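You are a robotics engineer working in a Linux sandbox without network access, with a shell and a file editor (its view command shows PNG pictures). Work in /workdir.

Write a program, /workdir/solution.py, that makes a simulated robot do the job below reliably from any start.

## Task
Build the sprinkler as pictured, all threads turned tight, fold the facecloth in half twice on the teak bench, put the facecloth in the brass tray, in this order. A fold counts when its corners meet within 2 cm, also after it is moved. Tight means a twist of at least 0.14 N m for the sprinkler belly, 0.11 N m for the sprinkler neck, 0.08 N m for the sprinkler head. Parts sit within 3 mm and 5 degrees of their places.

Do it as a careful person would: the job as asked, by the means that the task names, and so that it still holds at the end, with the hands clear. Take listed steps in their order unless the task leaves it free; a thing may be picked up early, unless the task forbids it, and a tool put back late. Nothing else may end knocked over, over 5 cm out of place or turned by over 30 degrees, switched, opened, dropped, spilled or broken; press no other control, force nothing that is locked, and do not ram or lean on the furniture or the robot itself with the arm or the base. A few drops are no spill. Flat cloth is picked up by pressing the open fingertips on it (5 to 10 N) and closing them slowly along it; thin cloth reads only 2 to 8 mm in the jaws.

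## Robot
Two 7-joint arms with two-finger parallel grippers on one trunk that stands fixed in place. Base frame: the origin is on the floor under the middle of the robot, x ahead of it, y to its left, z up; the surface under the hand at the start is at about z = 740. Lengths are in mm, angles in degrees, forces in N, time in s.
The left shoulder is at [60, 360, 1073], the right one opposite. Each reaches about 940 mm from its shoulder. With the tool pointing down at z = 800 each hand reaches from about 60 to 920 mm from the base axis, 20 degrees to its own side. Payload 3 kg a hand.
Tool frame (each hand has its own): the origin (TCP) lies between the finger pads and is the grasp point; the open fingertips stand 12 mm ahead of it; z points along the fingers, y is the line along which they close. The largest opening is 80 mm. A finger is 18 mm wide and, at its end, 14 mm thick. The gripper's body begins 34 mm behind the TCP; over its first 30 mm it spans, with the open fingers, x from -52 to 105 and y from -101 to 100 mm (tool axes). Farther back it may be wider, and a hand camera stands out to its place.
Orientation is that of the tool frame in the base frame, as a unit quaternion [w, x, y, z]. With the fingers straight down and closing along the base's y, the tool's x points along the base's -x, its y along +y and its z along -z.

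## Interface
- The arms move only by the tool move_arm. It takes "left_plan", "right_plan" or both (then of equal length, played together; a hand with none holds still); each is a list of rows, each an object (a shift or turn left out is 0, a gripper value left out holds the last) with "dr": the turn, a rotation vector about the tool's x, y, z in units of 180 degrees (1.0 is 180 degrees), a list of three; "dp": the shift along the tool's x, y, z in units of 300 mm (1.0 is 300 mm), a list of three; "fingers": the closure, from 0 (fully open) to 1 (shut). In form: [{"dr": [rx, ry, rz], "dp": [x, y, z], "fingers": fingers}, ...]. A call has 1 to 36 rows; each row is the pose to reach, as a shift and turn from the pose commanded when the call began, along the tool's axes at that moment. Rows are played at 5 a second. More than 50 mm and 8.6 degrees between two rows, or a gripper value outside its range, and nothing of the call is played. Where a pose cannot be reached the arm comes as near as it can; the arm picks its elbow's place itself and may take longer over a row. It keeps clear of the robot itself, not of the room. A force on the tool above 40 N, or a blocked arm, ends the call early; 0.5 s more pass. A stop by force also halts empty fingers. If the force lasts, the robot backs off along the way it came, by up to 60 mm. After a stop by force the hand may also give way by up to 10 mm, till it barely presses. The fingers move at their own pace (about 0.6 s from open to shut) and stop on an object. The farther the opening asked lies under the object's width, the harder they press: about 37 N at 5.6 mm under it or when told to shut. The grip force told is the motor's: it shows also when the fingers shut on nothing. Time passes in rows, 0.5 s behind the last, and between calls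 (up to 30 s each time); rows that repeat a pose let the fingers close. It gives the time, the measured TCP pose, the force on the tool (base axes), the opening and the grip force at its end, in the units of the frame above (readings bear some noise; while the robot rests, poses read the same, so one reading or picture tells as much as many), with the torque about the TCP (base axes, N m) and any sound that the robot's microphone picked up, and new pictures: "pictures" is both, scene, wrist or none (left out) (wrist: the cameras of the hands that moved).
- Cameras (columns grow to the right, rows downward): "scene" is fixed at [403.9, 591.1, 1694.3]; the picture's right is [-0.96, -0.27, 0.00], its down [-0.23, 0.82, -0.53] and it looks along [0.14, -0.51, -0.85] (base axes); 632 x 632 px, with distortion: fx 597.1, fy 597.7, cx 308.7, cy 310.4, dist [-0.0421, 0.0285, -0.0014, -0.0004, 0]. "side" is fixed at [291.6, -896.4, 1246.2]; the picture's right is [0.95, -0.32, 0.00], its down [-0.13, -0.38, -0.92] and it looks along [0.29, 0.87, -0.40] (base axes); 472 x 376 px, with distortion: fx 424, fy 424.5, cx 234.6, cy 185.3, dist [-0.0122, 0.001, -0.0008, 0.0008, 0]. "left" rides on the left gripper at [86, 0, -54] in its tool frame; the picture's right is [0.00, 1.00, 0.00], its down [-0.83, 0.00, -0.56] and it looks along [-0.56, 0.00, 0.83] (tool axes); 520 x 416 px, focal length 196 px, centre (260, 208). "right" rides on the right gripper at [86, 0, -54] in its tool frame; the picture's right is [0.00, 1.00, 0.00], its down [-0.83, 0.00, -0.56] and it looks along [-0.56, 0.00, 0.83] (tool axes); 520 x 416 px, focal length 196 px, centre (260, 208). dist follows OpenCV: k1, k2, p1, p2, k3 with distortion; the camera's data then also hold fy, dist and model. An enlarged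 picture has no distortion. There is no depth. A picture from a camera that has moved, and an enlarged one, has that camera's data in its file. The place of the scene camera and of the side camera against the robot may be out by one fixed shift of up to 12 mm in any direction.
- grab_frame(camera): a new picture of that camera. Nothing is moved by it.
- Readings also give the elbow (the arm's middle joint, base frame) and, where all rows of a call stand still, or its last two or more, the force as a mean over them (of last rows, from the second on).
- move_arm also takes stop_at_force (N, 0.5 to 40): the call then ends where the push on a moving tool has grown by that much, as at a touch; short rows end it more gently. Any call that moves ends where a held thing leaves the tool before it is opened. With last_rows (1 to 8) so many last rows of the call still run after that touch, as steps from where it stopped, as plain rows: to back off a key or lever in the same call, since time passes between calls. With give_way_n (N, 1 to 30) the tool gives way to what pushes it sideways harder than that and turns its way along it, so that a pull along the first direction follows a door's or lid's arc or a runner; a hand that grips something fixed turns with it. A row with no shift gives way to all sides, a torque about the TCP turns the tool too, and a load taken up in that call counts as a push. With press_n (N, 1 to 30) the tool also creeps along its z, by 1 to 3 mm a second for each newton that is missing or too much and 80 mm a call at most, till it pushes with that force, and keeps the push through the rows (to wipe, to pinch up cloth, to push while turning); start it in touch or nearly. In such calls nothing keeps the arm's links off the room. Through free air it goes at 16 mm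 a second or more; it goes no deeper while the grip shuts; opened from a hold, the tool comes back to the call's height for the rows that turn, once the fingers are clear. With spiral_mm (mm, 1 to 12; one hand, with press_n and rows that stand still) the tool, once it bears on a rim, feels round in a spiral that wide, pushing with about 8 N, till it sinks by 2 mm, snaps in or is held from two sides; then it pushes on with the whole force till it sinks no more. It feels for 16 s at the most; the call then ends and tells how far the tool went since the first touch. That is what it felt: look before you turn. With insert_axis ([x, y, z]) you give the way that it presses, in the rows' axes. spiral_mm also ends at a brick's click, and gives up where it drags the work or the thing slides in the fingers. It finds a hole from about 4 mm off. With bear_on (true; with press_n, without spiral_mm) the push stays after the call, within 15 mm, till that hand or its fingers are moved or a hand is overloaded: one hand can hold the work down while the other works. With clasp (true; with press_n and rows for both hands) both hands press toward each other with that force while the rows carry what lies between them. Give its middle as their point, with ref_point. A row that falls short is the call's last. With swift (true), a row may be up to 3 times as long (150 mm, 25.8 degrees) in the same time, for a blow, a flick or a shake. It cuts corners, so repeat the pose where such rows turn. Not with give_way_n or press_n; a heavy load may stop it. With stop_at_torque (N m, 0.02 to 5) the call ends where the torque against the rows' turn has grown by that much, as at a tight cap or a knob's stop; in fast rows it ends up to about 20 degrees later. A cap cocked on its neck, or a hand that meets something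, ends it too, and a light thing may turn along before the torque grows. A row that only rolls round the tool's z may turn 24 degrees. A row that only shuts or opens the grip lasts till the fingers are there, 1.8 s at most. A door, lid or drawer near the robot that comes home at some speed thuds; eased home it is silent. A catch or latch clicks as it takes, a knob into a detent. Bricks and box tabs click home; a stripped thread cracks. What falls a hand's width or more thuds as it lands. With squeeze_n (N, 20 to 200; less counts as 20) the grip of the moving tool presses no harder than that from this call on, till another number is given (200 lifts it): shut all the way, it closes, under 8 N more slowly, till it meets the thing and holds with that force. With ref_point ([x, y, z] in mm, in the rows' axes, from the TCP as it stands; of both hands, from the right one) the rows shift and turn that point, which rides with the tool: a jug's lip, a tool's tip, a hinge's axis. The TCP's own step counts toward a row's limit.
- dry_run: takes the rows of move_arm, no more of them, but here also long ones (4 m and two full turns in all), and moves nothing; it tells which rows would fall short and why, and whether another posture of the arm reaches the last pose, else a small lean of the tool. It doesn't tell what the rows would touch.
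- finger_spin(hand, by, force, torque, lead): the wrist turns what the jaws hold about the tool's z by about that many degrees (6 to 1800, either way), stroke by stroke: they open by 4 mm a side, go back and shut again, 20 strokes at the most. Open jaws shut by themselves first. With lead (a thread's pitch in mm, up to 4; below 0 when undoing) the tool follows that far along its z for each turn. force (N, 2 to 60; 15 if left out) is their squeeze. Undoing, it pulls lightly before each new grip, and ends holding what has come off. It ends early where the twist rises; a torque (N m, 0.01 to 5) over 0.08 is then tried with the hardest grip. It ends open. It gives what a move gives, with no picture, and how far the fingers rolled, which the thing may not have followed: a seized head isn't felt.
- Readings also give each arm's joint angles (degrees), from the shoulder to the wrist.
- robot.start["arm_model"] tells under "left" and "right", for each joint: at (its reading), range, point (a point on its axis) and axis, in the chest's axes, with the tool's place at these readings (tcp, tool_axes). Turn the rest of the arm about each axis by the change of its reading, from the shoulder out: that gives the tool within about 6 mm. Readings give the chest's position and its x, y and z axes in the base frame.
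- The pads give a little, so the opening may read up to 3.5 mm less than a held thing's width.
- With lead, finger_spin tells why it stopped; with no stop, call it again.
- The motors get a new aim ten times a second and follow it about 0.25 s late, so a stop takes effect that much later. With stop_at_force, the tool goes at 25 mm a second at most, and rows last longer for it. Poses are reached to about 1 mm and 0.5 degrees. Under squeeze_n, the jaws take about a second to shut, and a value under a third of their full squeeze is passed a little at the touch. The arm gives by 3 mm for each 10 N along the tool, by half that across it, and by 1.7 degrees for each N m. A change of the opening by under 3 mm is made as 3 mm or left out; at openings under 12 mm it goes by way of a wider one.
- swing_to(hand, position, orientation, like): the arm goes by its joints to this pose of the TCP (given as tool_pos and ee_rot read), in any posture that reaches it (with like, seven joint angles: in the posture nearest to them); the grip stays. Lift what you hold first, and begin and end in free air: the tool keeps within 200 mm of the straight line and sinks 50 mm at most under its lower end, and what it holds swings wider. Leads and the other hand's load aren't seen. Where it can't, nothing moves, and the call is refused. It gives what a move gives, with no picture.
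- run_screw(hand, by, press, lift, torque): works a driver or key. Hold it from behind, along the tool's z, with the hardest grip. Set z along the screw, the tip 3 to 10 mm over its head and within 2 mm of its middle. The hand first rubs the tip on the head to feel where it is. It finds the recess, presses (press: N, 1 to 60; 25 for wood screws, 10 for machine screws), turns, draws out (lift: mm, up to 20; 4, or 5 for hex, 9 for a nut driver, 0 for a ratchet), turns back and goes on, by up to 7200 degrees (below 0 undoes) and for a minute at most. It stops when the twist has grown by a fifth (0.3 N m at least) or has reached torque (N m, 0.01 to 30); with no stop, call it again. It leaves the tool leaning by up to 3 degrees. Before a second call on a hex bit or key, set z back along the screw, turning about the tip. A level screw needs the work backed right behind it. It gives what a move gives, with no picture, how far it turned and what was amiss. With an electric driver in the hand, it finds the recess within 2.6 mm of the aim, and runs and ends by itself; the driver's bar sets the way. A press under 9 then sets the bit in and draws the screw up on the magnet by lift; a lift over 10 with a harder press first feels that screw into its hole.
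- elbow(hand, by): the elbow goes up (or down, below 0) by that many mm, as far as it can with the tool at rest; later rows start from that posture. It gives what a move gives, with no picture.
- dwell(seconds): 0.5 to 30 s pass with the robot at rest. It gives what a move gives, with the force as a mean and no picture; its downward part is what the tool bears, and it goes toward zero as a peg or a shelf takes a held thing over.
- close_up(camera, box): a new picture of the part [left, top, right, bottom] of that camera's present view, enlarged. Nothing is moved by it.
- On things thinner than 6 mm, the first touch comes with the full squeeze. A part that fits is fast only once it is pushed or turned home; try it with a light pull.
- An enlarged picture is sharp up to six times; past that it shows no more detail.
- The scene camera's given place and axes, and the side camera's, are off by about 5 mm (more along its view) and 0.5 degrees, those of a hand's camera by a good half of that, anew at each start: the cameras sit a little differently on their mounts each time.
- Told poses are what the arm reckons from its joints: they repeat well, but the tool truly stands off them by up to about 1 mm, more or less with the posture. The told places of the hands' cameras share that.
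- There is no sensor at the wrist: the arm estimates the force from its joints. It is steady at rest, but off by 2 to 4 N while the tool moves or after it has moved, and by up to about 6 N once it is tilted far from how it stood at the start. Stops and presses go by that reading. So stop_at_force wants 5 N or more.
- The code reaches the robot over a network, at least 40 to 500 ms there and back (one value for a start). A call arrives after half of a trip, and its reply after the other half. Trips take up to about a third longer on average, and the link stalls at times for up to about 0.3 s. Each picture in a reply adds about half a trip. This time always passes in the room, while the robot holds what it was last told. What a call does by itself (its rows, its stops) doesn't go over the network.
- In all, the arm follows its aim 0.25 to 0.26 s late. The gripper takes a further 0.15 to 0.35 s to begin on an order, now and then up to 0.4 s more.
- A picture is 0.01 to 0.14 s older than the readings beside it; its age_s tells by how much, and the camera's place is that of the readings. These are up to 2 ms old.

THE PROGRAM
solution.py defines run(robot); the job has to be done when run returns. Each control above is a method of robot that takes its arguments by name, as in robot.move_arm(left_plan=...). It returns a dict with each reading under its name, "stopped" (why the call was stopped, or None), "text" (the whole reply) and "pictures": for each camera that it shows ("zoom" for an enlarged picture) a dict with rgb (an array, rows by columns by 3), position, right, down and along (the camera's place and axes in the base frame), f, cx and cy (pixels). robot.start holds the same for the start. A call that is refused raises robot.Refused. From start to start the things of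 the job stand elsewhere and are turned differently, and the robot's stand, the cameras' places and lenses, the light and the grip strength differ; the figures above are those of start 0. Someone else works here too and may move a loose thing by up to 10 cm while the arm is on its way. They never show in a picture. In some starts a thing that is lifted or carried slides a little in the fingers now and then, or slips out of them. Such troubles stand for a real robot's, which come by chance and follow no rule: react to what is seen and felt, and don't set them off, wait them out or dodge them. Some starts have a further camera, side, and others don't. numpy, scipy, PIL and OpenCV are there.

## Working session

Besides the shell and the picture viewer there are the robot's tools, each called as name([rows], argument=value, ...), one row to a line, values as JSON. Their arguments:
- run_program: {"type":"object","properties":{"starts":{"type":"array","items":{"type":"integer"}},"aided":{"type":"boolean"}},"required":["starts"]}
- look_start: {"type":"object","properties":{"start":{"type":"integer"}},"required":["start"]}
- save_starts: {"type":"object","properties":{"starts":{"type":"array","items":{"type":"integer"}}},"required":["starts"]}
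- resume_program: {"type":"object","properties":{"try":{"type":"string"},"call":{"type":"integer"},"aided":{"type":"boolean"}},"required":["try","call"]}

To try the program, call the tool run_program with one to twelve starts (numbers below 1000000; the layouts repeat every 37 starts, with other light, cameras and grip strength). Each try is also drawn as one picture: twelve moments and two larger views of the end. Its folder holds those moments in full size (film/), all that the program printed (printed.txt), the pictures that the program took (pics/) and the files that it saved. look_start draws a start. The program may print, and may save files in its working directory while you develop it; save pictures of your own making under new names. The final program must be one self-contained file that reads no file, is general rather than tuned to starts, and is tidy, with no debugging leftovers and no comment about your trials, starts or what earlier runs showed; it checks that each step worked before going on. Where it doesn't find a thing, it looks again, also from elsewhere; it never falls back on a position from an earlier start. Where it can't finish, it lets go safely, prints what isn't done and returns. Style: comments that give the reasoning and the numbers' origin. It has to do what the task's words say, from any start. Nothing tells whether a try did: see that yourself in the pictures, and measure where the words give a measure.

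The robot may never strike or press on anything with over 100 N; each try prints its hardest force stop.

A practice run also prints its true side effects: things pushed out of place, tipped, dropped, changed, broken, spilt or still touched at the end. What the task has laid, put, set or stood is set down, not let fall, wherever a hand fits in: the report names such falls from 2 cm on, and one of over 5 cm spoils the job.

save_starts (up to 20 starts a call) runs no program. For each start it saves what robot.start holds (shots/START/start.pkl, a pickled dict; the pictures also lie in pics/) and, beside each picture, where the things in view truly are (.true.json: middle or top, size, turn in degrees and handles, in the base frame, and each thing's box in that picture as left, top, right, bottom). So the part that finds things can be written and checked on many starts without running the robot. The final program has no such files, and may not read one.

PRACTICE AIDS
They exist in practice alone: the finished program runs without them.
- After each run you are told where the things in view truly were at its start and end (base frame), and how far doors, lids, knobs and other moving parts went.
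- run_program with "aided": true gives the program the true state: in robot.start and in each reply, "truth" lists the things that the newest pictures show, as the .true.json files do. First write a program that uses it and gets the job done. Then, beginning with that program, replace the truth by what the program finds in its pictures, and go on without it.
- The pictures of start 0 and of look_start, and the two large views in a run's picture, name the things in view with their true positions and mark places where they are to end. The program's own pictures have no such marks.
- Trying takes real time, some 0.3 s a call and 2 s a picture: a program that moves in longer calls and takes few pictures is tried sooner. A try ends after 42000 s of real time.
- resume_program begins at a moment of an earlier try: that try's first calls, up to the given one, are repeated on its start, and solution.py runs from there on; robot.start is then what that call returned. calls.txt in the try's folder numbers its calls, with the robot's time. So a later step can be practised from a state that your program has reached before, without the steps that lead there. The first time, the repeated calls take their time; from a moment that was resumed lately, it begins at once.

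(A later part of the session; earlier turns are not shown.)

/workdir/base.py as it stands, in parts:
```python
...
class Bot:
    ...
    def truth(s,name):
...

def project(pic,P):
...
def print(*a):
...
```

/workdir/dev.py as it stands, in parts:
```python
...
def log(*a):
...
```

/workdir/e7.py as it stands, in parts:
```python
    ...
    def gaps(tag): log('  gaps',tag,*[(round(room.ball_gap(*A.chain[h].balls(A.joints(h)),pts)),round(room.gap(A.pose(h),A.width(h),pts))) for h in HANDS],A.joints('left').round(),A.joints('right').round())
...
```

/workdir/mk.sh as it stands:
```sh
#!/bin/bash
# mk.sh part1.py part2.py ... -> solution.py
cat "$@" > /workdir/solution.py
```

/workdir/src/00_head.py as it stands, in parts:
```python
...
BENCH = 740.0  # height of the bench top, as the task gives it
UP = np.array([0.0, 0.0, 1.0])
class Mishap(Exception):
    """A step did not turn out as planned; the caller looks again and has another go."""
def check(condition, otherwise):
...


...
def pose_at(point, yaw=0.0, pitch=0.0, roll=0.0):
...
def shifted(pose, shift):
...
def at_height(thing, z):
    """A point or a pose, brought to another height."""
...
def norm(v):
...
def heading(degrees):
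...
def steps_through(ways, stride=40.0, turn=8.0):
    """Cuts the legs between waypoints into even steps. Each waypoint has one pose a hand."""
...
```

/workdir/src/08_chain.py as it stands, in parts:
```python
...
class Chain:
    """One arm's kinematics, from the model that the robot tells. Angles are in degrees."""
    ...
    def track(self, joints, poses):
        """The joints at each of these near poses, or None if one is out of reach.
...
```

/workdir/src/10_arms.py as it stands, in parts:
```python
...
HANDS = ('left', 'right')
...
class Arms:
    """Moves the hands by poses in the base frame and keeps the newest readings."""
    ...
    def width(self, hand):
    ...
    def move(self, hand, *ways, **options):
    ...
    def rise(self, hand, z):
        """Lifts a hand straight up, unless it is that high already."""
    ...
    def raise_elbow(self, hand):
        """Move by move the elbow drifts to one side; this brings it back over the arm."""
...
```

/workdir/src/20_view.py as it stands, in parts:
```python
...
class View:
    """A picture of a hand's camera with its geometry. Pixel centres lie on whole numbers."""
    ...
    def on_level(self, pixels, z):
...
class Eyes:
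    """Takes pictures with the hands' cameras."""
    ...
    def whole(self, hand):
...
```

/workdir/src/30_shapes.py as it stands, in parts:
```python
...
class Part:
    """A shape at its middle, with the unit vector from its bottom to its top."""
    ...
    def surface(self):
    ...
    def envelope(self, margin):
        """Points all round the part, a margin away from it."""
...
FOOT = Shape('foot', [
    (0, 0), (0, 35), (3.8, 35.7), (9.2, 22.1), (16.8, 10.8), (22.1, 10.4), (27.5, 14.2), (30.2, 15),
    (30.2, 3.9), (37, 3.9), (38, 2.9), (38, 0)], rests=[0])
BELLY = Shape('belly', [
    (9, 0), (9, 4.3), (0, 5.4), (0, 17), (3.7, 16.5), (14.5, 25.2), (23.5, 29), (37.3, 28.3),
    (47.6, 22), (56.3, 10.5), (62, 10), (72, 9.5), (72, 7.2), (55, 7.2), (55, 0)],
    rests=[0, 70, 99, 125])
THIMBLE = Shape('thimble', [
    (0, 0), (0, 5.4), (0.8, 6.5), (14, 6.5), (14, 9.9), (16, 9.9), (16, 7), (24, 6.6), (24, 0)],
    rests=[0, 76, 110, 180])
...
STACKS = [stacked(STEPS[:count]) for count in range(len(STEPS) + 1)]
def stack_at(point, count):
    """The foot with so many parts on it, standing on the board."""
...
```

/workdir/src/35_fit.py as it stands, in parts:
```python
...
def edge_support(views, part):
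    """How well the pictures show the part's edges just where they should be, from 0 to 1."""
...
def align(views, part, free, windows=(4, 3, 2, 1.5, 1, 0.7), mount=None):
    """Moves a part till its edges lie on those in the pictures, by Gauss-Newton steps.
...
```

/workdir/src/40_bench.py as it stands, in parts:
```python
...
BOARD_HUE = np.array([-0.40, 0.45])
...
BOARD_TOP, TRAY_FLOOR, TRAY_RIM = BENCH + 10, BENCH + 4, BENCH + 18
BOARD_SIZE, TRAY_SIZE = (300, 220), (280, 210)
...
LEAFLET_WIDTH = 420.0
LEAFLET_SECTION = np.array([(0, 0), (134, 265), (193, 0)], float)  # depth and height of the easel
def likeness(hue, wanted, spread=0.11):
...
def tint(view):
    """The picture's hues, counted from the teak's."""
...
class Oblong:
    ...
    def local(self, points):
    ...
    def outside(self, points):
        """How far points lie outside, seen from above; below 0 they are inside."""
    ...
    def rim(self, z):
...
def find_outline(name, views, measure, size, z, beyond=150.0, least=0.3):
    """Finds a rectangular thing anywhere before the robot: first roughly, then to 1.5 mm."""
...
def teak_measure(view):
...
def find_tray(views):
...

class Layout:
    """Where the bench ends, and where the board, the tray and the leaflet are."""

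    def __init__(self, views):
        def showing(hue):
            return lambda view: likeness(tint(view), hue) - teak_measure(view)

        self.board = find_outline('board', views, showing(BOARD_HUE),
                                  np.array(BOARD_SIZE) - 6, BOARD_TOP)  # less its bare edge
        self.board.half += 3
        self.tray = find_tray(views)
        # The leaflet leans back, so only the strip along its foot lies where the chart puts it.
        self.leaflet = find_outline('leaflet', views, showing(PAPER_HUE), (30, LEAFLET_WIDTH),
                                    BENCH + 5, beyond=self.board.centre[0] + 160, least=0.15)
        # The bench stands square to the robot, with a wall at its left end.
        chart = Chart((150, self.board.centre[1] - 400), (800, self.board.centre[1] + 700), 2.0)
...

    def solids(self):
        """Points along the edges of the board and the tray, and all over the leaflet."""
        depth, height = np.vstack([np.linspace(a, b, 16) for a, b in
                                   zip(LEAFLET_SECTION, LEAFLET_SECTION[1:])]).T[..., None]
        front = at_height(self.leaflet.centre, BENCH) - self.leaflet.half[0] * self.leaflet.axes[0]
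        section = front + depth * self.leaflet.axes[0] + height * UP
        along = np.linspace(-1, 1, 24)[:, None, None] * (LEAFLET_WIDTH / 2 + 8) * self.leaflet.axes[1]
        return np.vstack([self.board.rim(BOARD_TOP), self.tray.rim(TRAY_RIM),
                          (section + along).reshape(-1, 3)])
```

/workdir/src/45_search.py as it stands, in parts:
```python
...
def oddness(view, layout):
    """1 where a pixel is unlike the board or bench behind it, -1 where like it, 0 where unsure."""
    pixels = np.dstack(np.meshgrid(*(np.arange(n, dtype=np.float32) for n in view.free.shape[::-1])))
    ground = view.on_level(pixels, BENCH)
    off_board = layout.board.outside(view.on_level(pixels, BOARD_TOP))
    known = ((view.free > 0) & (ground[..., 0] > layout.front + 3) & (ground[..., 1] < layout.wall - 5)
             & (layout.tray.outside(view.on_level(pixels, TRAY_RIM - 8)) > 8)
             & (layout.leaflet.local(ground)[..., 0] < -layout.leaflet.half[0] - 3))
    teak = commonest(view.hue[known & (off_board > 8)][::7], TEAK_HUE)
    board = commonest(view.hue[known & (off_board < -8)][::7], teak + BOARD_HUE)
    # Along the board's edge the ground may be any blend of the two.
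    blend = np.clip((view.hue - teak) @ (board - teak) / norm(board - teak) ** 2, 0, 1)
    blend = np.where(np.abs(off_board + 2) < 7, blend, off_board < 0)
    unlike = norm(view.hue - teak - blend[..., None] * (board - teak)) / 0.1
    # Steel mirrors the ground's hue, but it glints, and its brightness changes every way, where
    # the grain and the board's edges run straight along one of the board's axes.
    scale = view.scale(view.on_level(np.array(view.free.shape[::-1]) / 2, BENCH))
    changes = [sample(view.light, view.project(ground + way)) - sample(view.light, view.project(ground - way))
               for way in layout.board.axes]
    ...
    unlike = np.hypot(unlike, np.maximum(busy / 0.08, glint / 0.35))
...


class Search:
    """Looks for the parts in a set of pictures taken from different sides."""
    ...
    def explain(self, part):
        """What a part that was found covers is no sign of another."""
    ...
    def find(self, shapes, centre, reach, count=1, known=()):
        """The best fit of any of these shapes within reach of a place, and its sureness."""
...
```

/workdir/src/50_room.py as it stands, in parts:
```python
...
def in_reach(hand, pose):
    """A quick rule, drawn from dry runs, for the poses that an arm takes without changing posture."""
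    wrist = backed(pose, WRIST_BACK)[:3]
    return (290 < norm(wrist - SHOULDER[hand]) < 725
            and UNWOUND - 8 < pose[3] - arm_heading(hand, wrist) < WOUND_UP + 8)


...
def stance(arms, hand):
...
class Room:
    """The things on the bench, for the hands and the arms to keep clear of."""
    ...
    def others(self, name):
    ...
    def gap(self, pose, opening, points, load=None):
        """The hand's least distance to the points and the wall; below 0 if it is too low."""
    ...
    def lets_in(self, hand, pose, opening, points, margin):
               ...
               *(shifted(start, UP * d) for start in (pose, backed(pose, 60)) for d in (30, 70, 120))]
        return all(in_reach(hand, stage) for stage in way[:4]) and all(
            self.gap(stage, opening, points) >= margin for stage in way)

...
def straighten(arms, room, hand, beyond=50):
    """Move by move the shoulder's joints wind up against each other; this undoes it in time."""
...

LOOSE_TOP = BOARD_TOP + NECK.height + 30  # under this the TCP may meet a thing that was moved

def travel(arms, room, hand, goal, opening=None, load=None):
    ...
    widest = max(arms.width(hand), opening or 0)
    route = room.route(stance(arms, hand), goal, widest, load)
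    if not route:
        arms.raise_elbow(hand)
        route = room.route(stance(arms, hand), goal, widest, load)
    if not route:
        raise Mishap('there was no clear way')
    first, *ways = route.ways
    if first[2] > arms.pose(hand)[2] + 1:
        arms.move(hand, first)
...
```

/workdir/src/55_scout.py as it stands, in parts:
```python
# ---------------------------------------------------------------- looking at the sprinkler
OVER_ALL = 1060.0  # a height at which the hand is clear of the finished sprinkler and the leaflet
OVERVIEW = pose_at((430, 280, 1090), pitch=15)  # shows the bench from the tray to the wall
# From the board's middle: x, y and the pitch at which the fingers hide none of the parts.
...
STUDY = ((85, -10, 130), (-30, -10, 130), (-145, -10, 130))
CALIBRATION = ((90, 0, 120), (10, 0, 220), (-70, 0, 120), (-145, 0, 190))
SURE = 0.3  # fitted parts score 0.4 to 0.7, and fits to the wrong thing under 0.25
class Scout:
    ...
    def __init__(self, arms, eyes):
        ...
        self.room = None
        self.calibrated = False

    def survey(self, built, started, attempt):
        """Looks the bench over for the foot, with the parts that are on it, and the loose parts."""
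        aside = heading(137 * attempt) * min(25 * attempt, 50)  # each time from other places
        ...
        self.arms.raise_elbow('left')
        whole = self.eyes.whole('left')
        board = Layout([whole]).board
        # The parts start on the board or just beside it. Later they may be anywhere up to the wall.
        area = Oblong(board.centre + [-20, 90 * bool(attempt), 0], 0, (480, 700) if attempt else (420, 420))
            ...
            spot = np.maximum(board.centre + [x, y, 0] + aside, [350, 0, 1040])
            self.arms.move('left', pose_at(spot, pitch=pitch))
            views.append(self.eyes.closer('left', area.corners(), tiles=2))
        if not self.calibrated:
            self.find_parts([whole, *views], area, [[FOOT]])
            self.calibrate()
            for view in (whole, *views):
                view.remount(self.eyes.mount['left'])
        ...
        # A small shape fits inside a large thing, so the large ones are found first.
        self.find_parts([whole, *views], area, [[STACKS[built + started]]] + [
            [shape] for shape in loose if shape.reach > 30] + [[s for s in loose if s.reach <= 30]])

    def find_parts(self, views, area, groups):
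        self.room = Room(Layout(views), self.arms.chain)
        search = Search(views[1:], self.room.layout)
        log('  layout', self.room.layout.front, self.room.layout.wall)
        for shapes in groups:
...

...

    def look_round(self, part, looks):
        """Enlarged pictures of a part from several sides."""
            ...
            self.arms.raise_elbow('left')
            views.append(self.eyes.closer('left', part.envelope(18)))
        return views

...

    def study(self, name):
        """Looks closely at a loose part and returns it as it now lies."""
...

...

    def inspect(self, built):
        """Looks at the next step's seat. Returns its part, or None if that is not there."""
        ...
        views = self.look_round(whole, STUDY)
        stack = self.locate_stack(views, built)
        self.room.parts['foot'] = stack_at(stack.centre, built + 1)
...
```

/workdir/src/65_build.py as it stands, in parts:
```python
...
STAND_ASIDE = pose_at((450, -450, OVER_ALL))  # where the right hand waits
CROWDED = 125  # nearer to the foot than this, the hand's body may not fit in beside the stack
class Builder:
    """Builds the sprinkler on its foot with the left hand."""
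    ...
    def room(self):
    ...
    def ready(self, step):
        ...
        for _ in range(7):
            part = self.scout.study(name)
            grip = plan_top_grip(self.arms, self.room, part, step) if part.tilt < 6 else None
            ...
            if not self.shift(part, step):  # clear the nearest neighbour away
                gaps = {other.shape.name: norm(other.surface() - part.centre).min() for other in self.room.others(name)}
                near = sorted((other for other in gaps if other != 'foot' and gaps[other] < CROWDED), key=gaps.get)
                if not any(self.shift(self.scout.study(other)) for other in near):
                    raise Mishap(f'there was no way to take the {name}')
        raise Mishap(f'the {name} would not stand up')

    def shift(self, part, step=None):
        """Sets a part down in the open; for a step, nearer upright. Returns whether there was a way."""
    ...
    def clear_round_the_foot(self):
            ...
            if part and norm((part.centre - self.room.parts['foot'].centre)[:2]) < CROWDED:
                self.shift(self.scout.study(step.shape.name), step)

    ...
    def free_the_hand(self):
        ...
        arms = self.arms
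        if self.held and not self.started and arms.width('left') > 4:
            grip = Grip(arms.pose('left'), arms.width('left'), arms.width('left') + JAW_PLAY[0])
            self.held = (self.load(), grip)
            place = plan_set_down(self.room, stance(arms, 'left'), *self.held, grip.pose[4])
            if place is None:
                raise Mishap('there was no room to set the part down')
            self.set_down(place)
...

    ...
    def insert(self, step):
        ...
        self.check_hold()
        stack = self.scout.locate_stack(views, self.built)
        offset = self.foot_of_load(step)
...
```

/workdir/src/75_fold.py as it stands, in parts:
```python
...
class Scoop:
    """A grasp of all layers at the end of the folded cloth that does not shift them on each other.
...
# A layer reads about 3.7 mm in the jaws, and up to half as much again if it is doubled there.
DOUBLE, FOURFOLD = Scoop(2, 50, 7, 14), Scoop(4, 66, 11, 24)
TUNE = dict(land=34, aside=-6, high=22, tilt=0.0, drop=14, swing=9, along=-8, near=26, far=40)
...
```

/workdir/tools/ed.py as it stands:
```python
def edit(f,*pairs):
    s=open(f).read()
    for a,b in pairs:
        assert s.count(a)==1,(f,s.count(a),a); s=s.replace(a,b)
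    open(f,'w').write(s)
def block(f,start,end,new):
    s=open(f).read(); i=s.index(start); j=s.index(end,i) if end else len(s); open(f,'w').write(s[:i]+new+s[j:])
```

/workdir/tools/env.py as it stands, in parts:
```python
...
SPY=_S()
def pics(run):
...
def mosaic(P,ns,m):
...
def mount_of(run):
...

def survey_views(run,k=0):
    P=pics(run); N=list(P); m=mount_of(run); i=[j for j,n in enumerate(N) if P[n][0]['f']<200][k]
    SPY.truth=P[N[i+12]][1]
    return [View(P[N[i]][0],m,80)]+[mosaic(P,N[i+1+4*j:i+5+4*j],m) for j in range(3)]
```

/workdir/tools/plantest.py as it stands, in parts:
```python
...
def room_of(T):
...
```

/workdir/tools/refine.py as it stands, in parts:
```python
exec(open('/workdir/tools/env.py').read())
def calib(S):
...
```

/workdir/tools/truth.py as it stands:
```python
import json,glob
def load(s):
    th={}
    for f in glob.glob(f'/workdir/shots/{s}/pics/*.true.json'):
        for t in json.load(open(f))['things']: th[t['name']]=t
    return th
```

```bash
cd /workdir && grep -h -B3 "refused" runs/056_start3/log.txt | cut -c1-330; grep -h -B4 "a pose was out" runs/05[46]_start*/log.txt | cut -c1-200; cat > tools/t25.py <<'E'
exec(open('/workdir/tools/plantest.py').read().split("NM={")[0])
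T=truth.load(25); R=room_of(T)
st,mv=pickle.load(open('/workdir/runs/056_start25/moves.pkl','rb')); CH.update({h:Chain(st,h) for h in HANDS})
for m in mv:
    if 120<=m[0]<=145: print(m[0],m[1],np.array(m[3]['left_tool_pos']),np.array(m[3]['left_joint angles']))
r=[m for m in mv if m[0]==140][0][3]; q=np.array(r['left_joint angles']); p=pose_at(r['left_tool_pos'],-137.7,-7)
c=CH['left']; print(c.low,c.high); c.high=c.high+30; c.low=c.low-30
for x in c.track(q,steps_through([p,shifted(p,UP*300)],stride=30)): print(x)
E
python3 tools/t25.py
```

```text
1239 #641 DONE
1246 #646    tray err [-0.5 0] -0.75
1251 #648    ! [right hand out of reach, approached as far as the arm can: row 1]
1251 #648 PRINT Facecloth: swing_to was refused (it found no way there; nothing moved)
1380 #739    T tail [[396 2 6] [396 157 8] [4 101 10] [-1 0 4]] max 426 open 0.73 top 21
1391 #744   pinched left 44 z 14.7 15 w 4.2 lean 0
1402 #748   pinched right 44 z 14.1 15 w 4.4 lean 0
1405 #749    ! [left hand out of reach, approached as far as the arm can: row 12 (row 12: the arm would meet the other arm; short by 11.0 mm and 0.0 degrees)]
1405 #749 PRINT Facecloth: a pose was out of reach
120 move_arm [468.5 215.1 928.9] [ 16.8  -8.    2.5 154.6  13.2  25.6 -43.3]
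122 move_arm [505.5 204.2 928.8] [  20.     3.5   -2.1  135.7    7.    49.3 -153.1]
124 move_arm [347.7 336.4 890.6] [  11.2  -20.5   -9.8  170.     2.5   38.9 -151.8]
126 move_arm [348.2 336.  950.3] [  10.1  -31.7   -8.7  167.3    0.5   52.7 -149.3]
127 move_arm [387.5 282.  959. ] [-17.2 -19.2  34.4 151.6   3.2  63.2 -25.4]
128 elbow [387.5 282.2 958.9] [  1.4 -16.5  15.5 151.7  -3.3  63.2 -19.9]
130 move_arm [ 319.   281.8 1017.5] [-10.8 -58.4  35.5 168.1  21.7  66.   78.5]
131 elbow [ 319.3  281.9 1017.5] [  7.3 -51.4  16.5 169.    3.3  62.3  93.8]
134 move_arm [ 318.9  281.8 1048.1] [  6.9 -53.6  15.6 165.5   2.9  67.8  92.8]
135 move_arm [334.3 330.6 888.1] [ 56.9 -48.1 -70.8 170.7 -54.7  52.4 -97.4]
136 move_arm [334.5 330.1 844.6] [  61.3  -27.8  -75.2  171.9  -48.3   31.8 -103. ]
138 move_arm [334.3 330.3 844.4] [  61.2  -27.7  -75.2  171.9  -48.3   31.7 -102.7]
139 move_arm [329.8 326.7 769.7] [ 141.3  -13.5 -150.4  170.4  -37.9    4.8 -108.9]
140 move_arm [329.6 326.4 769.8] [ 141.6  -13.6 -151.   170.6  -38.4    4.1 -108.9]
141 move_arm [329.5 326.5 769.7] [ 141.6  -13.6 -151.1  170.6  -38.6    4.1 -108.7]
142 move_arm [329.6 326.4 769.7] [ 141.6  -13.6 -151.1  170.6  -38.6    4.1 -108.7]
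143 move_arm [ 330.7  325.2 1060.2] [ 134.8   64.8 -139.5  158.2   38.    88.9 -168.8]
[-164.  -99. -164.    6. -164.  -33. -209.] [164.  99. 164. 174. 164. 179. 119.]
[  96.9   -7.   -99.   174.2  -13.2   10.3 -126.5]
[  32.8  -10.2  -30.8  175.6   -0.8   18.2 -134.2]
[  26.8  -19.5  -27.5  175.9   -9.    26.9 -128.4]
[  24.   -27.7  -25.2  175.4  -11.3   35.6 -126.3]
[  22.8  -34.7  -23.4  174.3  -11.7   43.8 -125.1]
[  22.2  -40.5  -21.9  172.4  -11.3   51.3 -124.4]
[  22.2  -44.9  -20.5  170.   -10.6   58.1 -123.8]
[  22.3  -48.2  -19.3  167.1   -9.7   64.2 -123.4]
[  22.6  -50.5  -18.1  163.8   -8.8   69.7 -123. ]
[  23.   -51.9  -17.1  160.1   -7.9   74.7 -122.6]
```

```bash
cd /workdir && cat > /tmp/e.py <<'E'
exec(open('/workdir/tools/ed.py').read())
# leaflet mask
block('src/40_bench.py','''    def solids(self):''',None,'''    def easel(self):
        """Points all over the leaflet."""
        depth, height = np.vstack([np.linspace(a, b, 16) for a, b in
                                   zip(LEAFLET_SECTION, LEAFLET_SECTION[1:])]).T[..., None]
        front = at_height(self.leaflet.centre, BENCH) - self.leaflet.half[0] * self.leaflet.axes[0]
        section = front + depth * self.leaflet.axes[0] + height * UP
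        along = np.linspace(-1, 1, 24)[:, None, None] * (LEAFLET_WIDTH / 2 + 8) * self.leaflet.axes[1]
        return (section + along).reshape(-1, 3)

    def solids(self):
        return np.vstack([self.board.rim(BOARD_TOP), self.tray.rim(TRAY_RIM), self.easel()])
''')
edit('src/40_bench.py',('''class Layout:''','''def showing(hue):
    return lambda view: likeness(tint(view), hue) - teak_measure(view)


def find_board(views):
    board = find_outline('board', views, showing(BOARD_HUE), np.array(BOARD_SIZE) - 6, BOARD_TOP)
    board.half += 3  # its edge is bare
    return board


class Layout:'''),('''        def showing(hue):
            return lambda view: likeness(tint(view), hue) - teak_measure(view)

        self.board = find_outline('board', views, showing(BOARD_HUE),
                                  np.array(BOARD_SIZE) - 6, BOARD_TOP)  # less its bare edge
        self.board.half += 3
        self.tray = find_tray(views)
''','''        self.board, self.tray = find_board(views), find_tray(views)
'''))
edit('src/45_search.py',('''    known = ((view.free > 0) & (ground[..., 0] > layout.front + 3) & (ground[..., 1] < layout.wall - 5)
             & (layout.tray.outside(view.on_level(pixels, TRAY_RIM - 8)) > 8)
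             & (layout.leaflet.local(ground)[..., 0] < -layout.leaflet.half[0] - 3))
''','''    leaflet = cv2.convexHull(np.int32(view.project(layout.easel() - 3 * layout.leaflet.axes[0]).clip(-2e4, 2e4)))
    known = ((cv2.fillConvexPoly(view.free.copy(), leaflet, 0) > 0)
             & (ground[..., 0] > layout.front + 3) & (ground[..., 1] < layout.wall - 5)
             & (layout.tray.outside(view.on_level(pixels, TRAY_RIM - 8)) > 8))
'''))
edit('src/50_room.py',('290 < norm(wrist','300 < norm(wrist'),
('''        return all(in_reach(hand, stage) for stage in way[:4]) and all(
            self.gap(stage, opening, points) >= margin for stage in way)''','''        return all(in_reach(hand, stage) for stage in way) and all(
            self.gap(stage, opening, points) >= margin for stage in way)'''),
('''    route = room.route(stance(arms, hand), goal, widest, load)
    if not route:
        arms.raise_elbow(hand)
        route = room.route(stance(arms, hand), goal, widest, load)
    if not route:
        raise Mishap('there was no clear way')
''','''    route = room.route(stance(arms, hand), goal, widest, load)
    for z in (BENCH, OVER_ALL):  # with the elbow up, or from high above, there may be a way
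        if not route:
            arms.rise(hand, z)
            arms.raise_elbow(hand)
            route = room.route(stance(arms, hand), goal, widest, load)
    check(route, 'there was no clear way')
'''),
('''LOOSE_TOP = BOARD_TOP''','''OVER_ALL = 1060.0  # a height at which the hand is clear of the finished sprinkler and the leaflet
LOOSE_TOP = BOARD_TOP'''))
edit('src/55_scout.py',('''OVER_ALL = 1060.0  # a height at which the hand is clear of the finished sprinkler and the leaflet
''',''),
('''        self.calibrated = False

''','''        self.calibrated = False
        self.last_seen = {}  # where each part was before the latest survey

'''),
('''        whole = self.eyes.whole('left')
        board = Layout([whole]).board
''','''        wholes = [self.eyes.whole('left')]
        board = find_board(wholes)
'''),
('''            self.arms.move('left', pose_at(spot, pitch=pitch))
''','''            self.arms.move('left', pose_at(spot, pitch=pitch))
            if not views:  # from here the tray shows best
                wholes.append(self.eyes.whole('left'))
'''),
('''self.find_parts([whole, *views], area, [[FOOT]])''','''self.find_parts(wholes, views, area, [[FOOT]])'''),
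('''for view in (whole, *views):''','''for view in wholes + views:'''),
('''self.find_parts([whole, *views], area, [[STACKS''','''self.find_parts(wholes, views, area, [[STACKS'''),
('''    def find_parts(self, views, area, groups):
        self.room = Room(Layout(views), self.arms.chain)
        search = Search(views[1:], self.room.layout)
''','''    def find_parts(self, wholes, views, area, groups):
        if self.room:
            self.last_seen.update({name: part.centre for name, part in self.room.parts.items()})
        self.room = Room(Layout(wholes + views), self.arms.chain)
        search = Search(views, self.room.layout)
'''))
block('src/55_scout.py','''    def study(self, name):''','''    def inspect(self''','''    def seek(self, guess, looks, reach):
        """Looks for a part within reach of a guess. Returns whether it was found."""
        name = guess.shape.name
        search = Search(self.look_round(guess, looks, reach), self.room.layout)
        for other in self.room.others(name):
            search.explain(other)
        part, sure = search.find([guess.shape], guess.centre, np.array([reach, reach, 0]),
                                 count=1 + reach // 50, known=[guess])
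        log('  study' if reach < 50 else '  hunt', part, sure)
        if sure > SURE:
            self.room.parts[name] = part
        return sure > SURE

    def hunt(self, shape):
        """Looks for a part that the survey missed, patch by patch, first where it was last seen."""
        middle = self.room.layout.board.centre
        last = at_height(self.last_seen.get(shape.name, middle), middle[2])
        patches = [middle + [x, y, 0] for x in (-110, 110) for y in (-110, 110, 330)]
        return any(self.seek(Part(shape, place + UP * shape.height / 2), HUNT, 130)
                   for place in sorted([last, *patches], key=lambda place: norm(place - last)))

    def study(self, shape):
        """Looks closely at a loose part and returns it as it now lies."""
        name, parts = shape.name, self.room.parts
        check(name in parts or self.hunt(shape), f'the {name} was not seen')
        check(self.seek(parts[name], STUDY, 18), f'the {name} was not where it had been')
        straighten(self.arms, self.room, 'left', 80)
        return parts[name]

    def locate_stack(self, views, counts):
        """The foot with any of so many parts on it, as these pictures show it."""
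        def support(stack):
            return min(edge_support([view], stack) for view in views)

        stack = max((align(views, stack_at(self.room.parts['foot'].centre, count), (8, 8, 0.5, 0),
                           windows=(12, 9, 6, 4, 3, 2, 1.5, 1, 0.7)) for count in counts), key=support)
        log('  stack', stack, stack.shape.height, [edge_support([v], stack) for v in views])
        check(support(stack) > SURE, 'the foot was not where it had been')
        return stack

''')
edit('src/55_scout.py',('''    def look_round(self, part, looks):''','''    def look_round(self, part, looks, margin=18):'''),
('part.envelope(18)))','part.envelope(margin)))'),
('self.locate_stack(views, built)','self.locate_stack(views, (built, built + 1))'),
('''CALIBRATION = ''','''HUNT = ((85, -10, 250), (-30, -10, 250), (-145, -10, 250))
CALIBRATION = '''))
edit('src/65_build.py',('self.scout.locate_stack(views, self.built)','self.scout.locate_stack(views, [self.built])'),
('part = self.scout.study(name)','part = self.scout.study(step.shape)'),
('''                gaps = {other.shape.name: norm(other.surface() - part.centre).min() for other in self.room.others(name)}
                near = sorted((other for other in gaps if other != 'foot' and gaps[other] < CROWDED), key=gaps.get)
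                if not any(self.shift(self.scout.study(other)) for other in near):
                    raise Mishap(f'there was no way to take the {name}')
''','''                gaps = {other.shape: norm(other.surface() - part.centre).min() for other in self.room.others(name)}
                near = sorted((shape for shape in gaps if shape.name != 'foot' and gaps[shape] < CROWDED), key=gaps.get)
                check(any(self.shift(self.scout.study(shape)) for shape in near), f'there was no way to take the {name}')
'''),
('self.scout.study(step.shape.name), step','self.scout.study(step.shape), step'),
('''        if self.held and not self.started and arms.width('left') > 4:
''','''        if self.held and not self.started:  # if it has fallen, it is looked for here first
            self.room.parts[self.held[0].shape.name] = self.load()
        if self.held and not self.started and arms.width('left') > 4:
'''),
('''            if place is None:
                raise''','''            if place is None:  # from high up, with the arm unwound, the next go may find some
                arms.rise('left', OVER_ALL)
                straighten(arms, self.room, 'left', 0)
                raise'''))
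E
python3 /tmp/e.py; grep -n "study(" src/*.py
```

```text
src/55_scout.py:125:    def study(self, shape):
src/65_build.py:77:            part = self.scout.study(step.shape)
src/65_build.py:84:                check(any(self.shift(self.scout.study(shape)) for shape in near), f'there was no way to take the {name}')
src/65_build.py:102:                self.shift(self.scout.study(step.shape), step)
```

```bash
cd /workdir && cat > /tmp/e.py <<'E'
exec(open('/workdir/tools/ed.py').read())
edit('src/55_scout.py',('''        return any(self.seek(Part(shape, place + UP * shape.height / 2), HUNT, 130)
                   for place in sorted([last, *patches], key=lambda place: norm(place - last)))
''','''        for place in sorted([last, *patches], key=lambda place: norm(place - last)):
            with contextlib.suppress(Mishap):  # the hand may not get round a patch by the wall
                if self.seek(Part(shape, place + UP * shape.height / 2), HUNT, 130):
                    return True
        return False
'''))
edit('src/75_fold.py',('Scoop(4, 66, 11, 24)','Scoop(4, 78, 11, 24)'))
E
python3 /tmp/e.py; cat > e26.py <<'E'
@guarded
def run(R):
    A=Arms(R); E=Eyes(A); B=Builder(A,E); S=B.scout
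    A.rise('right',OVER_ALL); A.move('right',STAND_ASIDE)
    S.survey(0,False,0)
    for k,shape in ((1,THIMBLE),(4,BELLY)):
        try:
            S.survey(0,False,k)
            p=S.room.parts.pop(shape.name,None)
            if p: S.last_seen[shape.name]=p.centre+95*heading(p.centre[0]*37)
            log('hunt',S.hunt(shape))
        except Mishap as m: print(m)
run=run
E
./mk.sh src/*.py dev.py ef.py e26.py; (timeout 570 python3 tools/plantest.py 1 > /tmp/pt.txt 2>&1; cat /tmp/pt.txt | cut -c1-200 | grep -E "FAIL|LOOP|no\]|rror"; wc -l /tmp/pt.txt)
```

```text
37 /tmp/pt.txt
```

run_program(starts=[18,24,25,9,4,7], aided=true)

```text
start 18: the program ran to its end; ended at 182 s after 92 calls; force stops 0; side effects: none; picture: runs/059_start18/film.png
truly, at the start (base frame, mm): sprinkler foot middle [482.0, 190.0, 769.0], turned 123.0 degrees; sieve thimble middle [424.0, 267.0, 762.0], turned 114.0 degrees; sprinkler belly middle [524.0, 314.0, 776.0], turned 144.0 degrees; sprinkler neck middle [598.0, 228.0, 761.0], turned -4.0 degrees; sprinkler head middle [387.0, 161.0, 763.0], turned -87.0 degrees; facecloth middle [585.0, -332.0, 761.0], its own corners [[581.0, -220.0, 763.0], [666.0, -256.0, 743.0], [646.0, -297.0, 749.0], [469.0, -328.0, 746.0]], 27% lying open; teak bench top [683.0, 128.0, 740.0], turned -90.0 degrees; towel tray top [477.0, -13.0, 744.0], turned -87.0 degrees; sprinkler board middle [488.0, 257.0, 745.0], turned -90.0 degrees; sprinkler leaflet middle [790.0, 68.0, 873.0], turned -89.0 degrees; brass tray middle [477.0, -13.0, 749.0], turned -87.0 degrees
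truly, at the end (base frame, mm): sprinkler foot middle [482.0, 190.0, 769.0], turned 123.0 degrees; sieve thimble middle [424.0, 267.0, 762.0], turned 114.0 degrees; petal collar middle [335.0, 375.0, 750.0], turned -35.0 degrees; sprinkler belly middle [524.0, 314.0, 776.0], turned 144.0 degrees; sprinkler neck middle [598.0, 228.0, 761.0], turned -4.0 degrees; sprinkler head middle [387.0, 161.0, 763.0], turned -87.0 degrees; facecloth middle [585.0, -332.0, 761.0], its own corners [[581.0, -220.0, 763.0], [666.0, -256.0, 743.0], [646.0, -297.0, 749.0], [469.0, -328.0, 746.0]], 27% lying open; teak bench top [683.0, 128.0, 740.0], turned -90.0 degrees; towel tray top [477.0, -13.0, 744.0], turned -87.0 degrees; sprinkler board middle [488.0, 257.0, 745.0], turned -90.0 degrees; sprinkler leaflet middle [790.0, 68.0, 873.0], turned -89.0 degrees; brass tray middle [477.0, -13.0, 749.0], turned -87.0 degrees

start 24: the program ran to its end; ended at 180 s after 91 calls; force stops 0; side effects: none; picture: runs/059_start24/film.png
truly, at the start (base frame, mm): sprinkler foot middle [603.0, 161.0, 769.0], turned -86.0 degrees; sieve thimble middle [473.0, 315.0, 762.0], turned 81.0 degrees; petal collar middle [520.0, 194.0, 755.0], turned -91.0 degrees; sprinkler belly middle [699.0, 233.0, 776.0], turned 47.0 degrees; sprinkler neck middle [575.0, 251.0, 761.0], turned 111.0 degrees; sprinkler head middle [452.0, 208.0, 763.0], turned 163.0 degrees; facecloth middle [718.0, -418.0, 760.0], its own corners [[652.0, -339.0, 772.0], [733.0, -302.0, 743.0], [764.0, -351.0, 743.0], [622.0, -501.0, 749.0]], 29% lying open; teak bench top [783.0, 78.0, 740.0], turned -90.0 degrees; towel tray top [585.0, -97.0, 744.0], turned -110.0 degrees; sprinkler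 board middle [579.0, 222.0, 745.0], turned -86.0 degrees; sprinkler leaflet middle [929.0, 87.0, 873.0], turned -89.0 degrees; brass tray middle [585.0, -97.0, 749.0], turned -110.0 degrees
truly, at the end (base frame, mm): sprinkler foot middle [603.0, 161.0, 769.0], turned -86.0 degrees; sieve thimble middle [473.0, 315.0, 762.0], turned 81.0 degrees; petal collar middle [520.0, 194.0, 755.0], turned -91.0 degrees; sprinkler belly middle [699.0, 233.0, 776.0], turned 47.0 degrees; sprinkler neck middle [575.0, 251.0, 761.0], turned 111.0 degrees; sprinkler head middle [452.0, 208.0, 763.0], turned 163.0 degrees; facecloth middle [718.0, -418.0, 760.0], its own corners [[652.0, -339.0, 772.0], [733.0, -302.0, 743.0], [764.0, -351.0, 743.0], [622.0, -501.0, 749.0]], 29% lying open; teak bench top [783.0, 78.0, 740.0], turned -90.0 degrees; towel tray top [585.0, -97.0, 744.0], turned -110.0 degrees; sprinkler board middle [579.0, 222.0, 745.0], turned -86.0 degrees; sprinkler leaflet middle [929.0, 87.0, 873.0], turned -89.0 degrees; brass tray middle [585.0, -97.0, 749.0], turned -110.0 degrees

start 25: the program ran to its end; ended at 180 s after 93 calls; force stops 0; side effects: none; picture: runs/059_start25/film.png
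truly, at the start (base frame, mm): sprinkler foot middle [484.0, 198.0, 769.0], turned -126.0 degrees; sieve thimble middle [329.0, 326.0, 762.0], turned -64.0 degrees; petal collar middle [319.0, 159.0, 755.0], turned 60.0 degrees; sprinkler belly middle [508.0, 325.0, 786.0], turned -86.0 degrees; sprinkler neck middle [432.0, 328.0, 761.0], turned -98.0 degrees; sprinkler head middle [343.0, 236.0, 763.0], turned -142.0 degrees; facecloth middle [603.0, -352.0, 760.0], its own corners [[580.0, -253.0, 772.0], [670.0, -261.0, 743.0], [661.0, -296.0, 749.0], [484.0, -370.0, 751.0]], 28% lying open; teak bench top [633.0, 128.0, 740.0], turned -90.0 degrees; towel tray top [448.0, -40.0, 744.0], turned -74.0 degrees; sprinkler leaflet middle [780.0, 196.0, 873.0], turned -76.0 degrees; sprinkler board middle [412.0, 263.0, 745.0], turned -86.0 degrees; brass tray middle [448.0, -40.0, 749.0], turned -74.0 degrees
truly, at the end (base frame, mm): sprinkler foot middle [484.0, 198.0, 769.0], turned -126.0 degrees; sieve thimble middle [329.0, 326.0, 762.0], turned -64.0 degrees; petal collar middle [319.0, 159.0, 755.0], turned 60.0 degrees; sprinkler belly middle [508.0, 325.0, 786.0], turned -86.0 degrees; sprinkler neck middle [432.0, 328.0, 761.0], turned -98.0 degrees; sprinkler head middle [343.0, 236.0, 763.0], turned -142.0 degrees; facecloth middle [603.0, -352.0, 760.0], its own corners [[580.0, -253.0, 772.0], [670.0, -261.0, 743.0], [661.0, -296.0, 749.0], [484.0, -370.0, 751.0]], 28% lying open; teak bench top [633.0, 128.0, 740.0], turned -90.0 degrees; towel tray top [448.0, -40.0, 744.0], turned -74.0 degrees; sprinkler board middle [412.0, 263.0, 745.0], turned -86.0 degrees; sprinkler leaflet middle [780.0, 196.0, 873.0], turned -76.0 degrees

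start 9: the program ran to its end; ended at 183 s after 91 calls; force stops 0; side effects: none; picture: runs/059_start9/film.png
truly, at the start (base frame, mm): sprinkler foot middle [577.0, 184.0, 769.0], turned -15.0 degrees; sieve thimble middle [527.0, 280.0, 762.0], turned -18.0 degrees; petal collar middle [434.0, 223.0, 752.0], turned 155.0 degrees; sprinkler belly middle [697.0, 212.0, 776.0], turned -81.0 degrees; sprinkler neck middle [696.0, 153.0, 761.0], turned -38.0 degrees; sprinkler head middle [427.0, 300.0, 753.0], turned -108.0 degrees; facecloth middle [730.0, -378.0, 760.0], its own corners [[729.0, -265.0, 765.0], [814.0, -305.0, 743.0], [790.0, -355.0, 748.0], [614.0, -367.0, 748.0]], 28% lying open; teak bench top [783.0, 78.0, 740.0], turned -90.0 degrees; towel tray top [619.0, -31.0, 744.0], turned -90.0 degrees; sprinkler board middle [588.0, 207.0, 745.0], turned -90.0 degrees; brass tray middle [619.0, -31.0, 749.0], turned -90.0 degrees; sprinkler leaflet middle [941.0, 63.0, 873.0], turned -105.0 degrees
truly, at the end (base frame, mm): sprinkler foot middle [577.0, 184.0, 769.0], turned -15.0 degrees; sieve thimble middle [527.0, 280.0, 762.0], turned -18.0 degrees; petal collar middle [434.0, 223.0, 752.0], turned 155.0 degrees; sprinkler belly middle [697.0, 212.0, 776.0], turned -81.0 degrees; sprinkler neck middle [696.0, 153.0, 761.0], turned -38.0 degrees; sprinkler head middle [427.0, 300.0, 753.0], turned -108.0 degrees; facecloth middle [730.0, -378.0, 760.0], its own corners [[729.0, -265.0, 765.0], [814.0, -305.0, 743.0], [790.0, -355.0, 748.0], [614.0, -367.0, 748.0]], 28% lying open; teak bench top [783.0, 78.0, 740.0], turned -90.0 degrees; towel tray top [619.0, -31.0, 744.0], turned -90.0 degrees; sprinkler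 board middle [588.0, 207.0, 745.0], turned -90.0 degrees; sprinkler leaflet middle [941.0, 63.0, 873.0], turned -105.0 degrees; brass tray middle [619.0, -31.0, 749.0], turned -90.0 degrees

start 4: the program ran to its end; ended at 200 s after 96 calls; force stops 0; side effects: none; picture: runs/059_start4/film.png
truly, at the start (base frame, mm): sprinkler foot middle [492.0, 117.0, 769.0], turned -73.0 degrees; sieve thimble middle [352.0, 147.0, 752.0], turned -178.0 degrees; petal collar middle [316.0, 86.0, 745.0], turned -83.0 degrees; sprinkler belly middle [499.0, 199.0, 776.0], turned -107.0 degrees; sprinkler neck middle [566.0, 136.0, 761.0], turned 146.0 degrees; sprinkler head middle [383.0, 317.0, 755.0], turned 179.0 degrees; facecloth middle [583.0, -523.0, 760.0], its own corners [[561.0, -424.0, 773.0], [649.0, -425.0, 743.0], [645.0, -484.0, 747.0], [464.0, -555.0, 746.0]], 29% lying open; teak bench top [683.0, 28.0, 740.0], turned -90.0 degrees; towel tray top [462.0, -83.0, 744.0], turned -91.0 degrees; sprinkler board middle [509.0, 153.0, 745.0], turned -89.0 degrees; brass tray middle [462.0, -83.0, 749.0], turned -91.0 degrees; sprinkler leaflet middle [817.0, 83.0, 873.0], turned -84.0 degrees
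truly, at the end (base frame, mm): sprinkler foot middle [492.0, 117.0, 769.0], turned -73.0 degrees; sieve thimble middle [352.0, 147.0, 752.0], turned -178.0 degrees; petal collar middle [316.0, 86.0, 745.0], turned -83.0 degrees; sprinkler belly middle [499.0, 199.0, 776.0], turned -107.0 degrees; sprinkler neck middle [566.0, 136.0, 761.0], turned 146.0 degrees; sprinkler head middle [383.0, 317.0, 755.0], turned 179.0 degrees; facecloth middle [583.0, -523.0, 760.0], its own corners [[561.0, -424.0, 773.0], [649.0, -425.0, 743.0], [645.0, -484.0, 747.0], [464.0, -555.0, 746.0]], 29% lying open; teak bench top [683.0, 28.0, 740.0], turned -90.0 degrees; towel tray top [462.0, -83.0, 744.0], turned -91.0 degrees; sprinkler board middle [509.0, 153.0, 745.0], turned -89.0 degrees; sprinkler leaflet middle [817.0, 83.0, 873.0], turned -84.0 degrees

start 7: the program ran to its end; ended at 187 s after 94 calls; force stops 0; side effects: none; picture: runs/059_start7/film.png
truly, at the start (base frame, mm): sprinkler foot middle [630.0, 219.0, 769.0], turned -180.0 degrees; sieve thimble middle [385.0, 373.0, 762.0], turned 128.0 degrees; petal collar middle [467.0, 228.0, 755.0], turned -49.0 degrees; sprinkler belly middle [616.0, 307.0, 776.0], turned -50.0 degrees; sprinkler neck middle [540.0, 267.0, 761.0], turned -30.0 degrees; sprinkler head middle [459.0, 294.0, 763.0], turned 160.0 degrees; facecloth middle [685.0, -406.0, 760.0], its own corners [[686.0, -300.0, 769.0], [771.0, -332.0, 743.0], [745.0, -379.0, 750.0], [567.0, -401.0, 746.0]], 28% lying open; teak bench top [733.0, 128.0, 740.0], turned -90.0 degrees; towel tray top [499.0, 25.0, 744.0], turned -86.0 degrees; sprinkler board middle [532.0, 278.0, 745.0], turned -87.0 degrees; brass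 tray middle [499.0, 25.0, 749.0], turned -86.0 degrees; sprinkler leaflet middle [868.0, 131.0, 873.0], turned -101.0 degrees
truly, at the end (base frame, mm): sprinkler foot middle [630.0, 219.0, 769.0], turned -180.0 degrees; sieve thimble middle [385.0, 373.0, 762.0], turned 128.0 degrees; petal collar middle [467.0, 228.0, 755.0], turned -49.0 degrees; sprinkler belly middle [616.0, 307.0, 776.0], turned -50.0 degrees; sprinkler neck middle [540.0, 267.0, 761.0], turned -30.0 degrees; sprinkler head middle [459.0, 294.0, 763.0], turned 160.0 degrees; facecloth middle [685.0, -406.0, 760.0], its own corners [[686.0, -300.0, 769.0], [771.0, -332.0, 743.0], [745.0, -379.0, 750.0], [567.0, -401.0, 746.0]], 28% lying open; teak bench top [733.0, 128.0, 740.0], turned -90.0 degrees; towel tray top [499.0, 25.0, 744.0], turned -86.0 degrees; sprinkler board middle [532.0, 278.0, 745.0], turned -87.0 degrees; sprinkler leaflet middle [868.0, 131.0, 873.0], turned -101.0 degrees
```

```bash
cd /workdir; for d in runs/059_start*; do echo $d; grep -E "found" $d/log.txt | awk '{printf "%s:%s ", substr($4,1,2), $NF}'; echo; grep -vE "found|layout|row 1\]" $d/log.txt | cut -c1-150; done
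```

```text
runs/059_start18
fo:0.69 fo:0.69 be:0.61 ne:0.56 he:0.62 co:0.49 th:0.44 fo:0.69 be:0.61 ne:0.57 co:0.51 he:0.5 th:0.39 fo:0.7 be:0.6 ne:0.56 he:0.61 co:0.55 th:0.43 
  32 #28   mount [-2 0.57 3.2] [0.13 -0 0.02] foot[482 191 769] t0 az33 err[0.17 1.2 0]/0 0.68
 125 #62   hunt thimble[423 269 763] t0 az115 err[-0.65 1.5 1.1]/0 0.34
 125 #62 hunt True
 182 #92   hunt belly[524 315 776] t99 az-142 err[-0.2 1.2 0.39]/99 0.58
 182 #92 hunt True
runs/059_start24
fo:0.68 fo:0.68 be:0.52 ne:0.25 co:0.68 he:0.67 th:0.37 fo:0.68 be:0.56 ne:0.59 co:0.75 he:0.71 th:0.47 fo:0.68 be:0.48 ne:0.59 co:0.73 he:0.7 th:0.44 
  29 #28   mount [-1.5 2.8 3.1] [0.04 0.1 0.09] foot[604 161 769] t0 az-13 err[0.57 0.22 0]/0 0.69
 118 #61   hunt thimble[474 314 762] t0 az111 err[0.65 -0.76 0.43]/0 0.4
 118 #61 hunt True
 180 #91   hunt belly[699 233 775] t99 az121 err[0.42 -0.19 -0.57]/99 0.59
 180 #91 hunt True
runs/059_start25
fo:0.66 fo:0.67 be:0.57 ne:0.57 co:0.68 he:0.63 th:0.4 fo:0.67 be:0.58 ne:0.58 co:0.69 he:0.67 th:0.41 fo:0.66 be:0.54 ne:0.58 co:0.68 he:0.67 th:0.38 
  32 #28   mount [0.53 -3.8 -1.9] [0.01 -0.06 -0.04] foot[483 198 769] t0 az-126 err[-0.7 0.24 0]/0 0.69
 122 #62   hunt thimble[330 326 762] t0 az92 err[0.88 -0.1 0.39]/0 0.33
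 122 #62 hunt True
 179 #93   hunt belly[507 326 786] t0 az-144 err[-0.74 1.1 0.4]/0 0.65
 179 #93 hunt True
runs/059_start4
fo:0.69 fo:0.69 be:0.62 ne:0.62 co:0.65 th:0.61 he:0.54 fo:0.7 be:0.63 ne:0.62 co:0.7 he:0.58 th:0.57 fo:0.68 be:0.63 ne:0.61 co:0.7 th:0.59 he:0.58 
  34 #29   mount [1.3 3.9 4.3] [0 0.1 0.02] foot[493 117 769] t0 az-164 err[1 0.16 -0]/0 0.68
 130 #62   hunt thimble[352 145 751] t0 az107 err[-0.1 -1.9 -1.5]/0 0.54
 130 #62 hunt True
 200 #96   hunt belly[500 198 776] t97 az-33 err[1 -0.78 0.19]/99 0.62
 200 #96 hunt True
runs/059_start7
fo:0.66 fo:0.66 be:0.58 ne:0.57 co:0.69 he:0.63 th:0.52 fo:0.65 be:0.57 ne:0.62 co:0.74 he:0.68 th:0.49 fo:0.63 be:0.53 ne:0.63 co:0.74 he:0.68 th:0.47 
  31 #29   mount [3.5 0.38 0.44] [0.06 0.06 -0.04] foot[630 218 769] t0 az-83 err[-0.14 -0.57 0]/0 0.69
 124 #63   hunt thimble[386 372 762] t0 az113 err[0.51 -0.58 0.01]/0 0.45
 124 #63 hunt True
 187 #94   hunt belly[617 307 776] t99 az24 err[0.85 -0.31 -0.32]/99 0.62
 187 #94 hunt True
runs/059_start9
fo:0.72 fo:0.73 be:0.4 ne:0.58 co:0.62 he:0.56 th:0.47 fo:0.75 be:0.43 ne:0.57 co:0.65 he:0.62 th:0.49 fo:0.75 be:0.41 ne:0.56 co:0.64 he:0.62 th:0.45 
  32 #28   mount [1.4 -2 3.2] [-0.08 0.37 0.23] foot[576 184 769] t0 az48 err[-0.84 0.24 0]/0 0.71
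 121 #59   hunt thimble[526 280 763] t0 az86 err[-0.76 0.22 0.84]/0 0.48
 121 #59 hunt True
 183 #91   hunt belly[696 211 776] t98 az-8 err[-1.1 -0.51 0.05]/99 0.6
 183 #91 hunt True
```

```bash
cd /workdir && grep found runs/059_start24/log.txt | head -7; grep "found belly" runs/059_start9/log.txt; python3 - <<'E'
s=open('/workdir/tools/env.py').read()
s=s[:s.index('def survey_views')]+'''def survey_views(run,k=0):
    P=pics(run); N=list(P); m=mount_of(run); i=[j for j,n in enumerate(N) if P[n][0]['f']<200 and P[n][0]['position'][1]>-100][2*k]
    SPY.truth=P[N[i+13]][1]
    return [View(P[N[i+j]][0],m,80) for j in (0,1)],[mosaic(P,N[i+2+4*j:i+6+4*j],m) for j in range(4 if k else 3)]
'''
open('/workdir/tools/env.py','w').write(s)
E
cat > tools/odd.py <<'E'
exec(open('/workdir/tools/env.py').read())
rows=[]
for a in sys.argv[1:]:
    run,k=a.split(':'); W,V=survey_views(run,int(k)); L=Layout(W+V)
    ims=[cv2.resize(v.rgb[:,:,::-1],(400,320),interpolation=cv2.INTER_AREA) for v in V[:3]]+[cv2.cvtColor(cv2.resize(np.uint8(127+127*oddness(v,L)),(400,320),interpolation=cv2.INTER_AREA),cv2.COLOR_GRAY2BGR) for v in V[:3]]
    rows+=[np.hstack(ims[:3]),np.hstack(ims[3:])]
cv2.imwrite('/workdir/v/a.png',np.vstack(rows))
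E
python3 tools/odd.py 059_start24:0
```

```text
  10 #20   found foot[600 161 770] t0 az33 err[-2.9 0.37 1.3]/0 0.68
  29 #28   found foot[604 161 769] t0 az95 err[0.52 -0.43 -0.41]/0 0.68
  29 #28   found belly[700 232 775] t99 az121 err[0.57 -0.97 -0.67]/99 0.52
  29 #28   found neck[583 214 763] t92 az101 err[7.8 -37.3 1.9]/96 0.25
  29 #28   found collar[520 193 755] t0 az178 err[-0.1 -1.1 -0.27]/0 0.68
  29 #28   found head[452 208 763] t0 az-157 err[-0.43 -0.37 0.25]/0 0.67
  29 #28   found thimble[572 260 760] t85 az-69 err[98.9 -54.7 -2.3]/0 0.37
  32 #28   found belly[678 206 781] t76 az-133 err[-18.6 -6.1 5]/99 0.4
  79 #53   found belly[678 205 782] t79 az-128 err[-19 -7.2 5.5]/99 0.43
 139 #84   found belly[678 206 782] t77 az-134 err[-18.9 -5.8 5.6]/99 0.41
```

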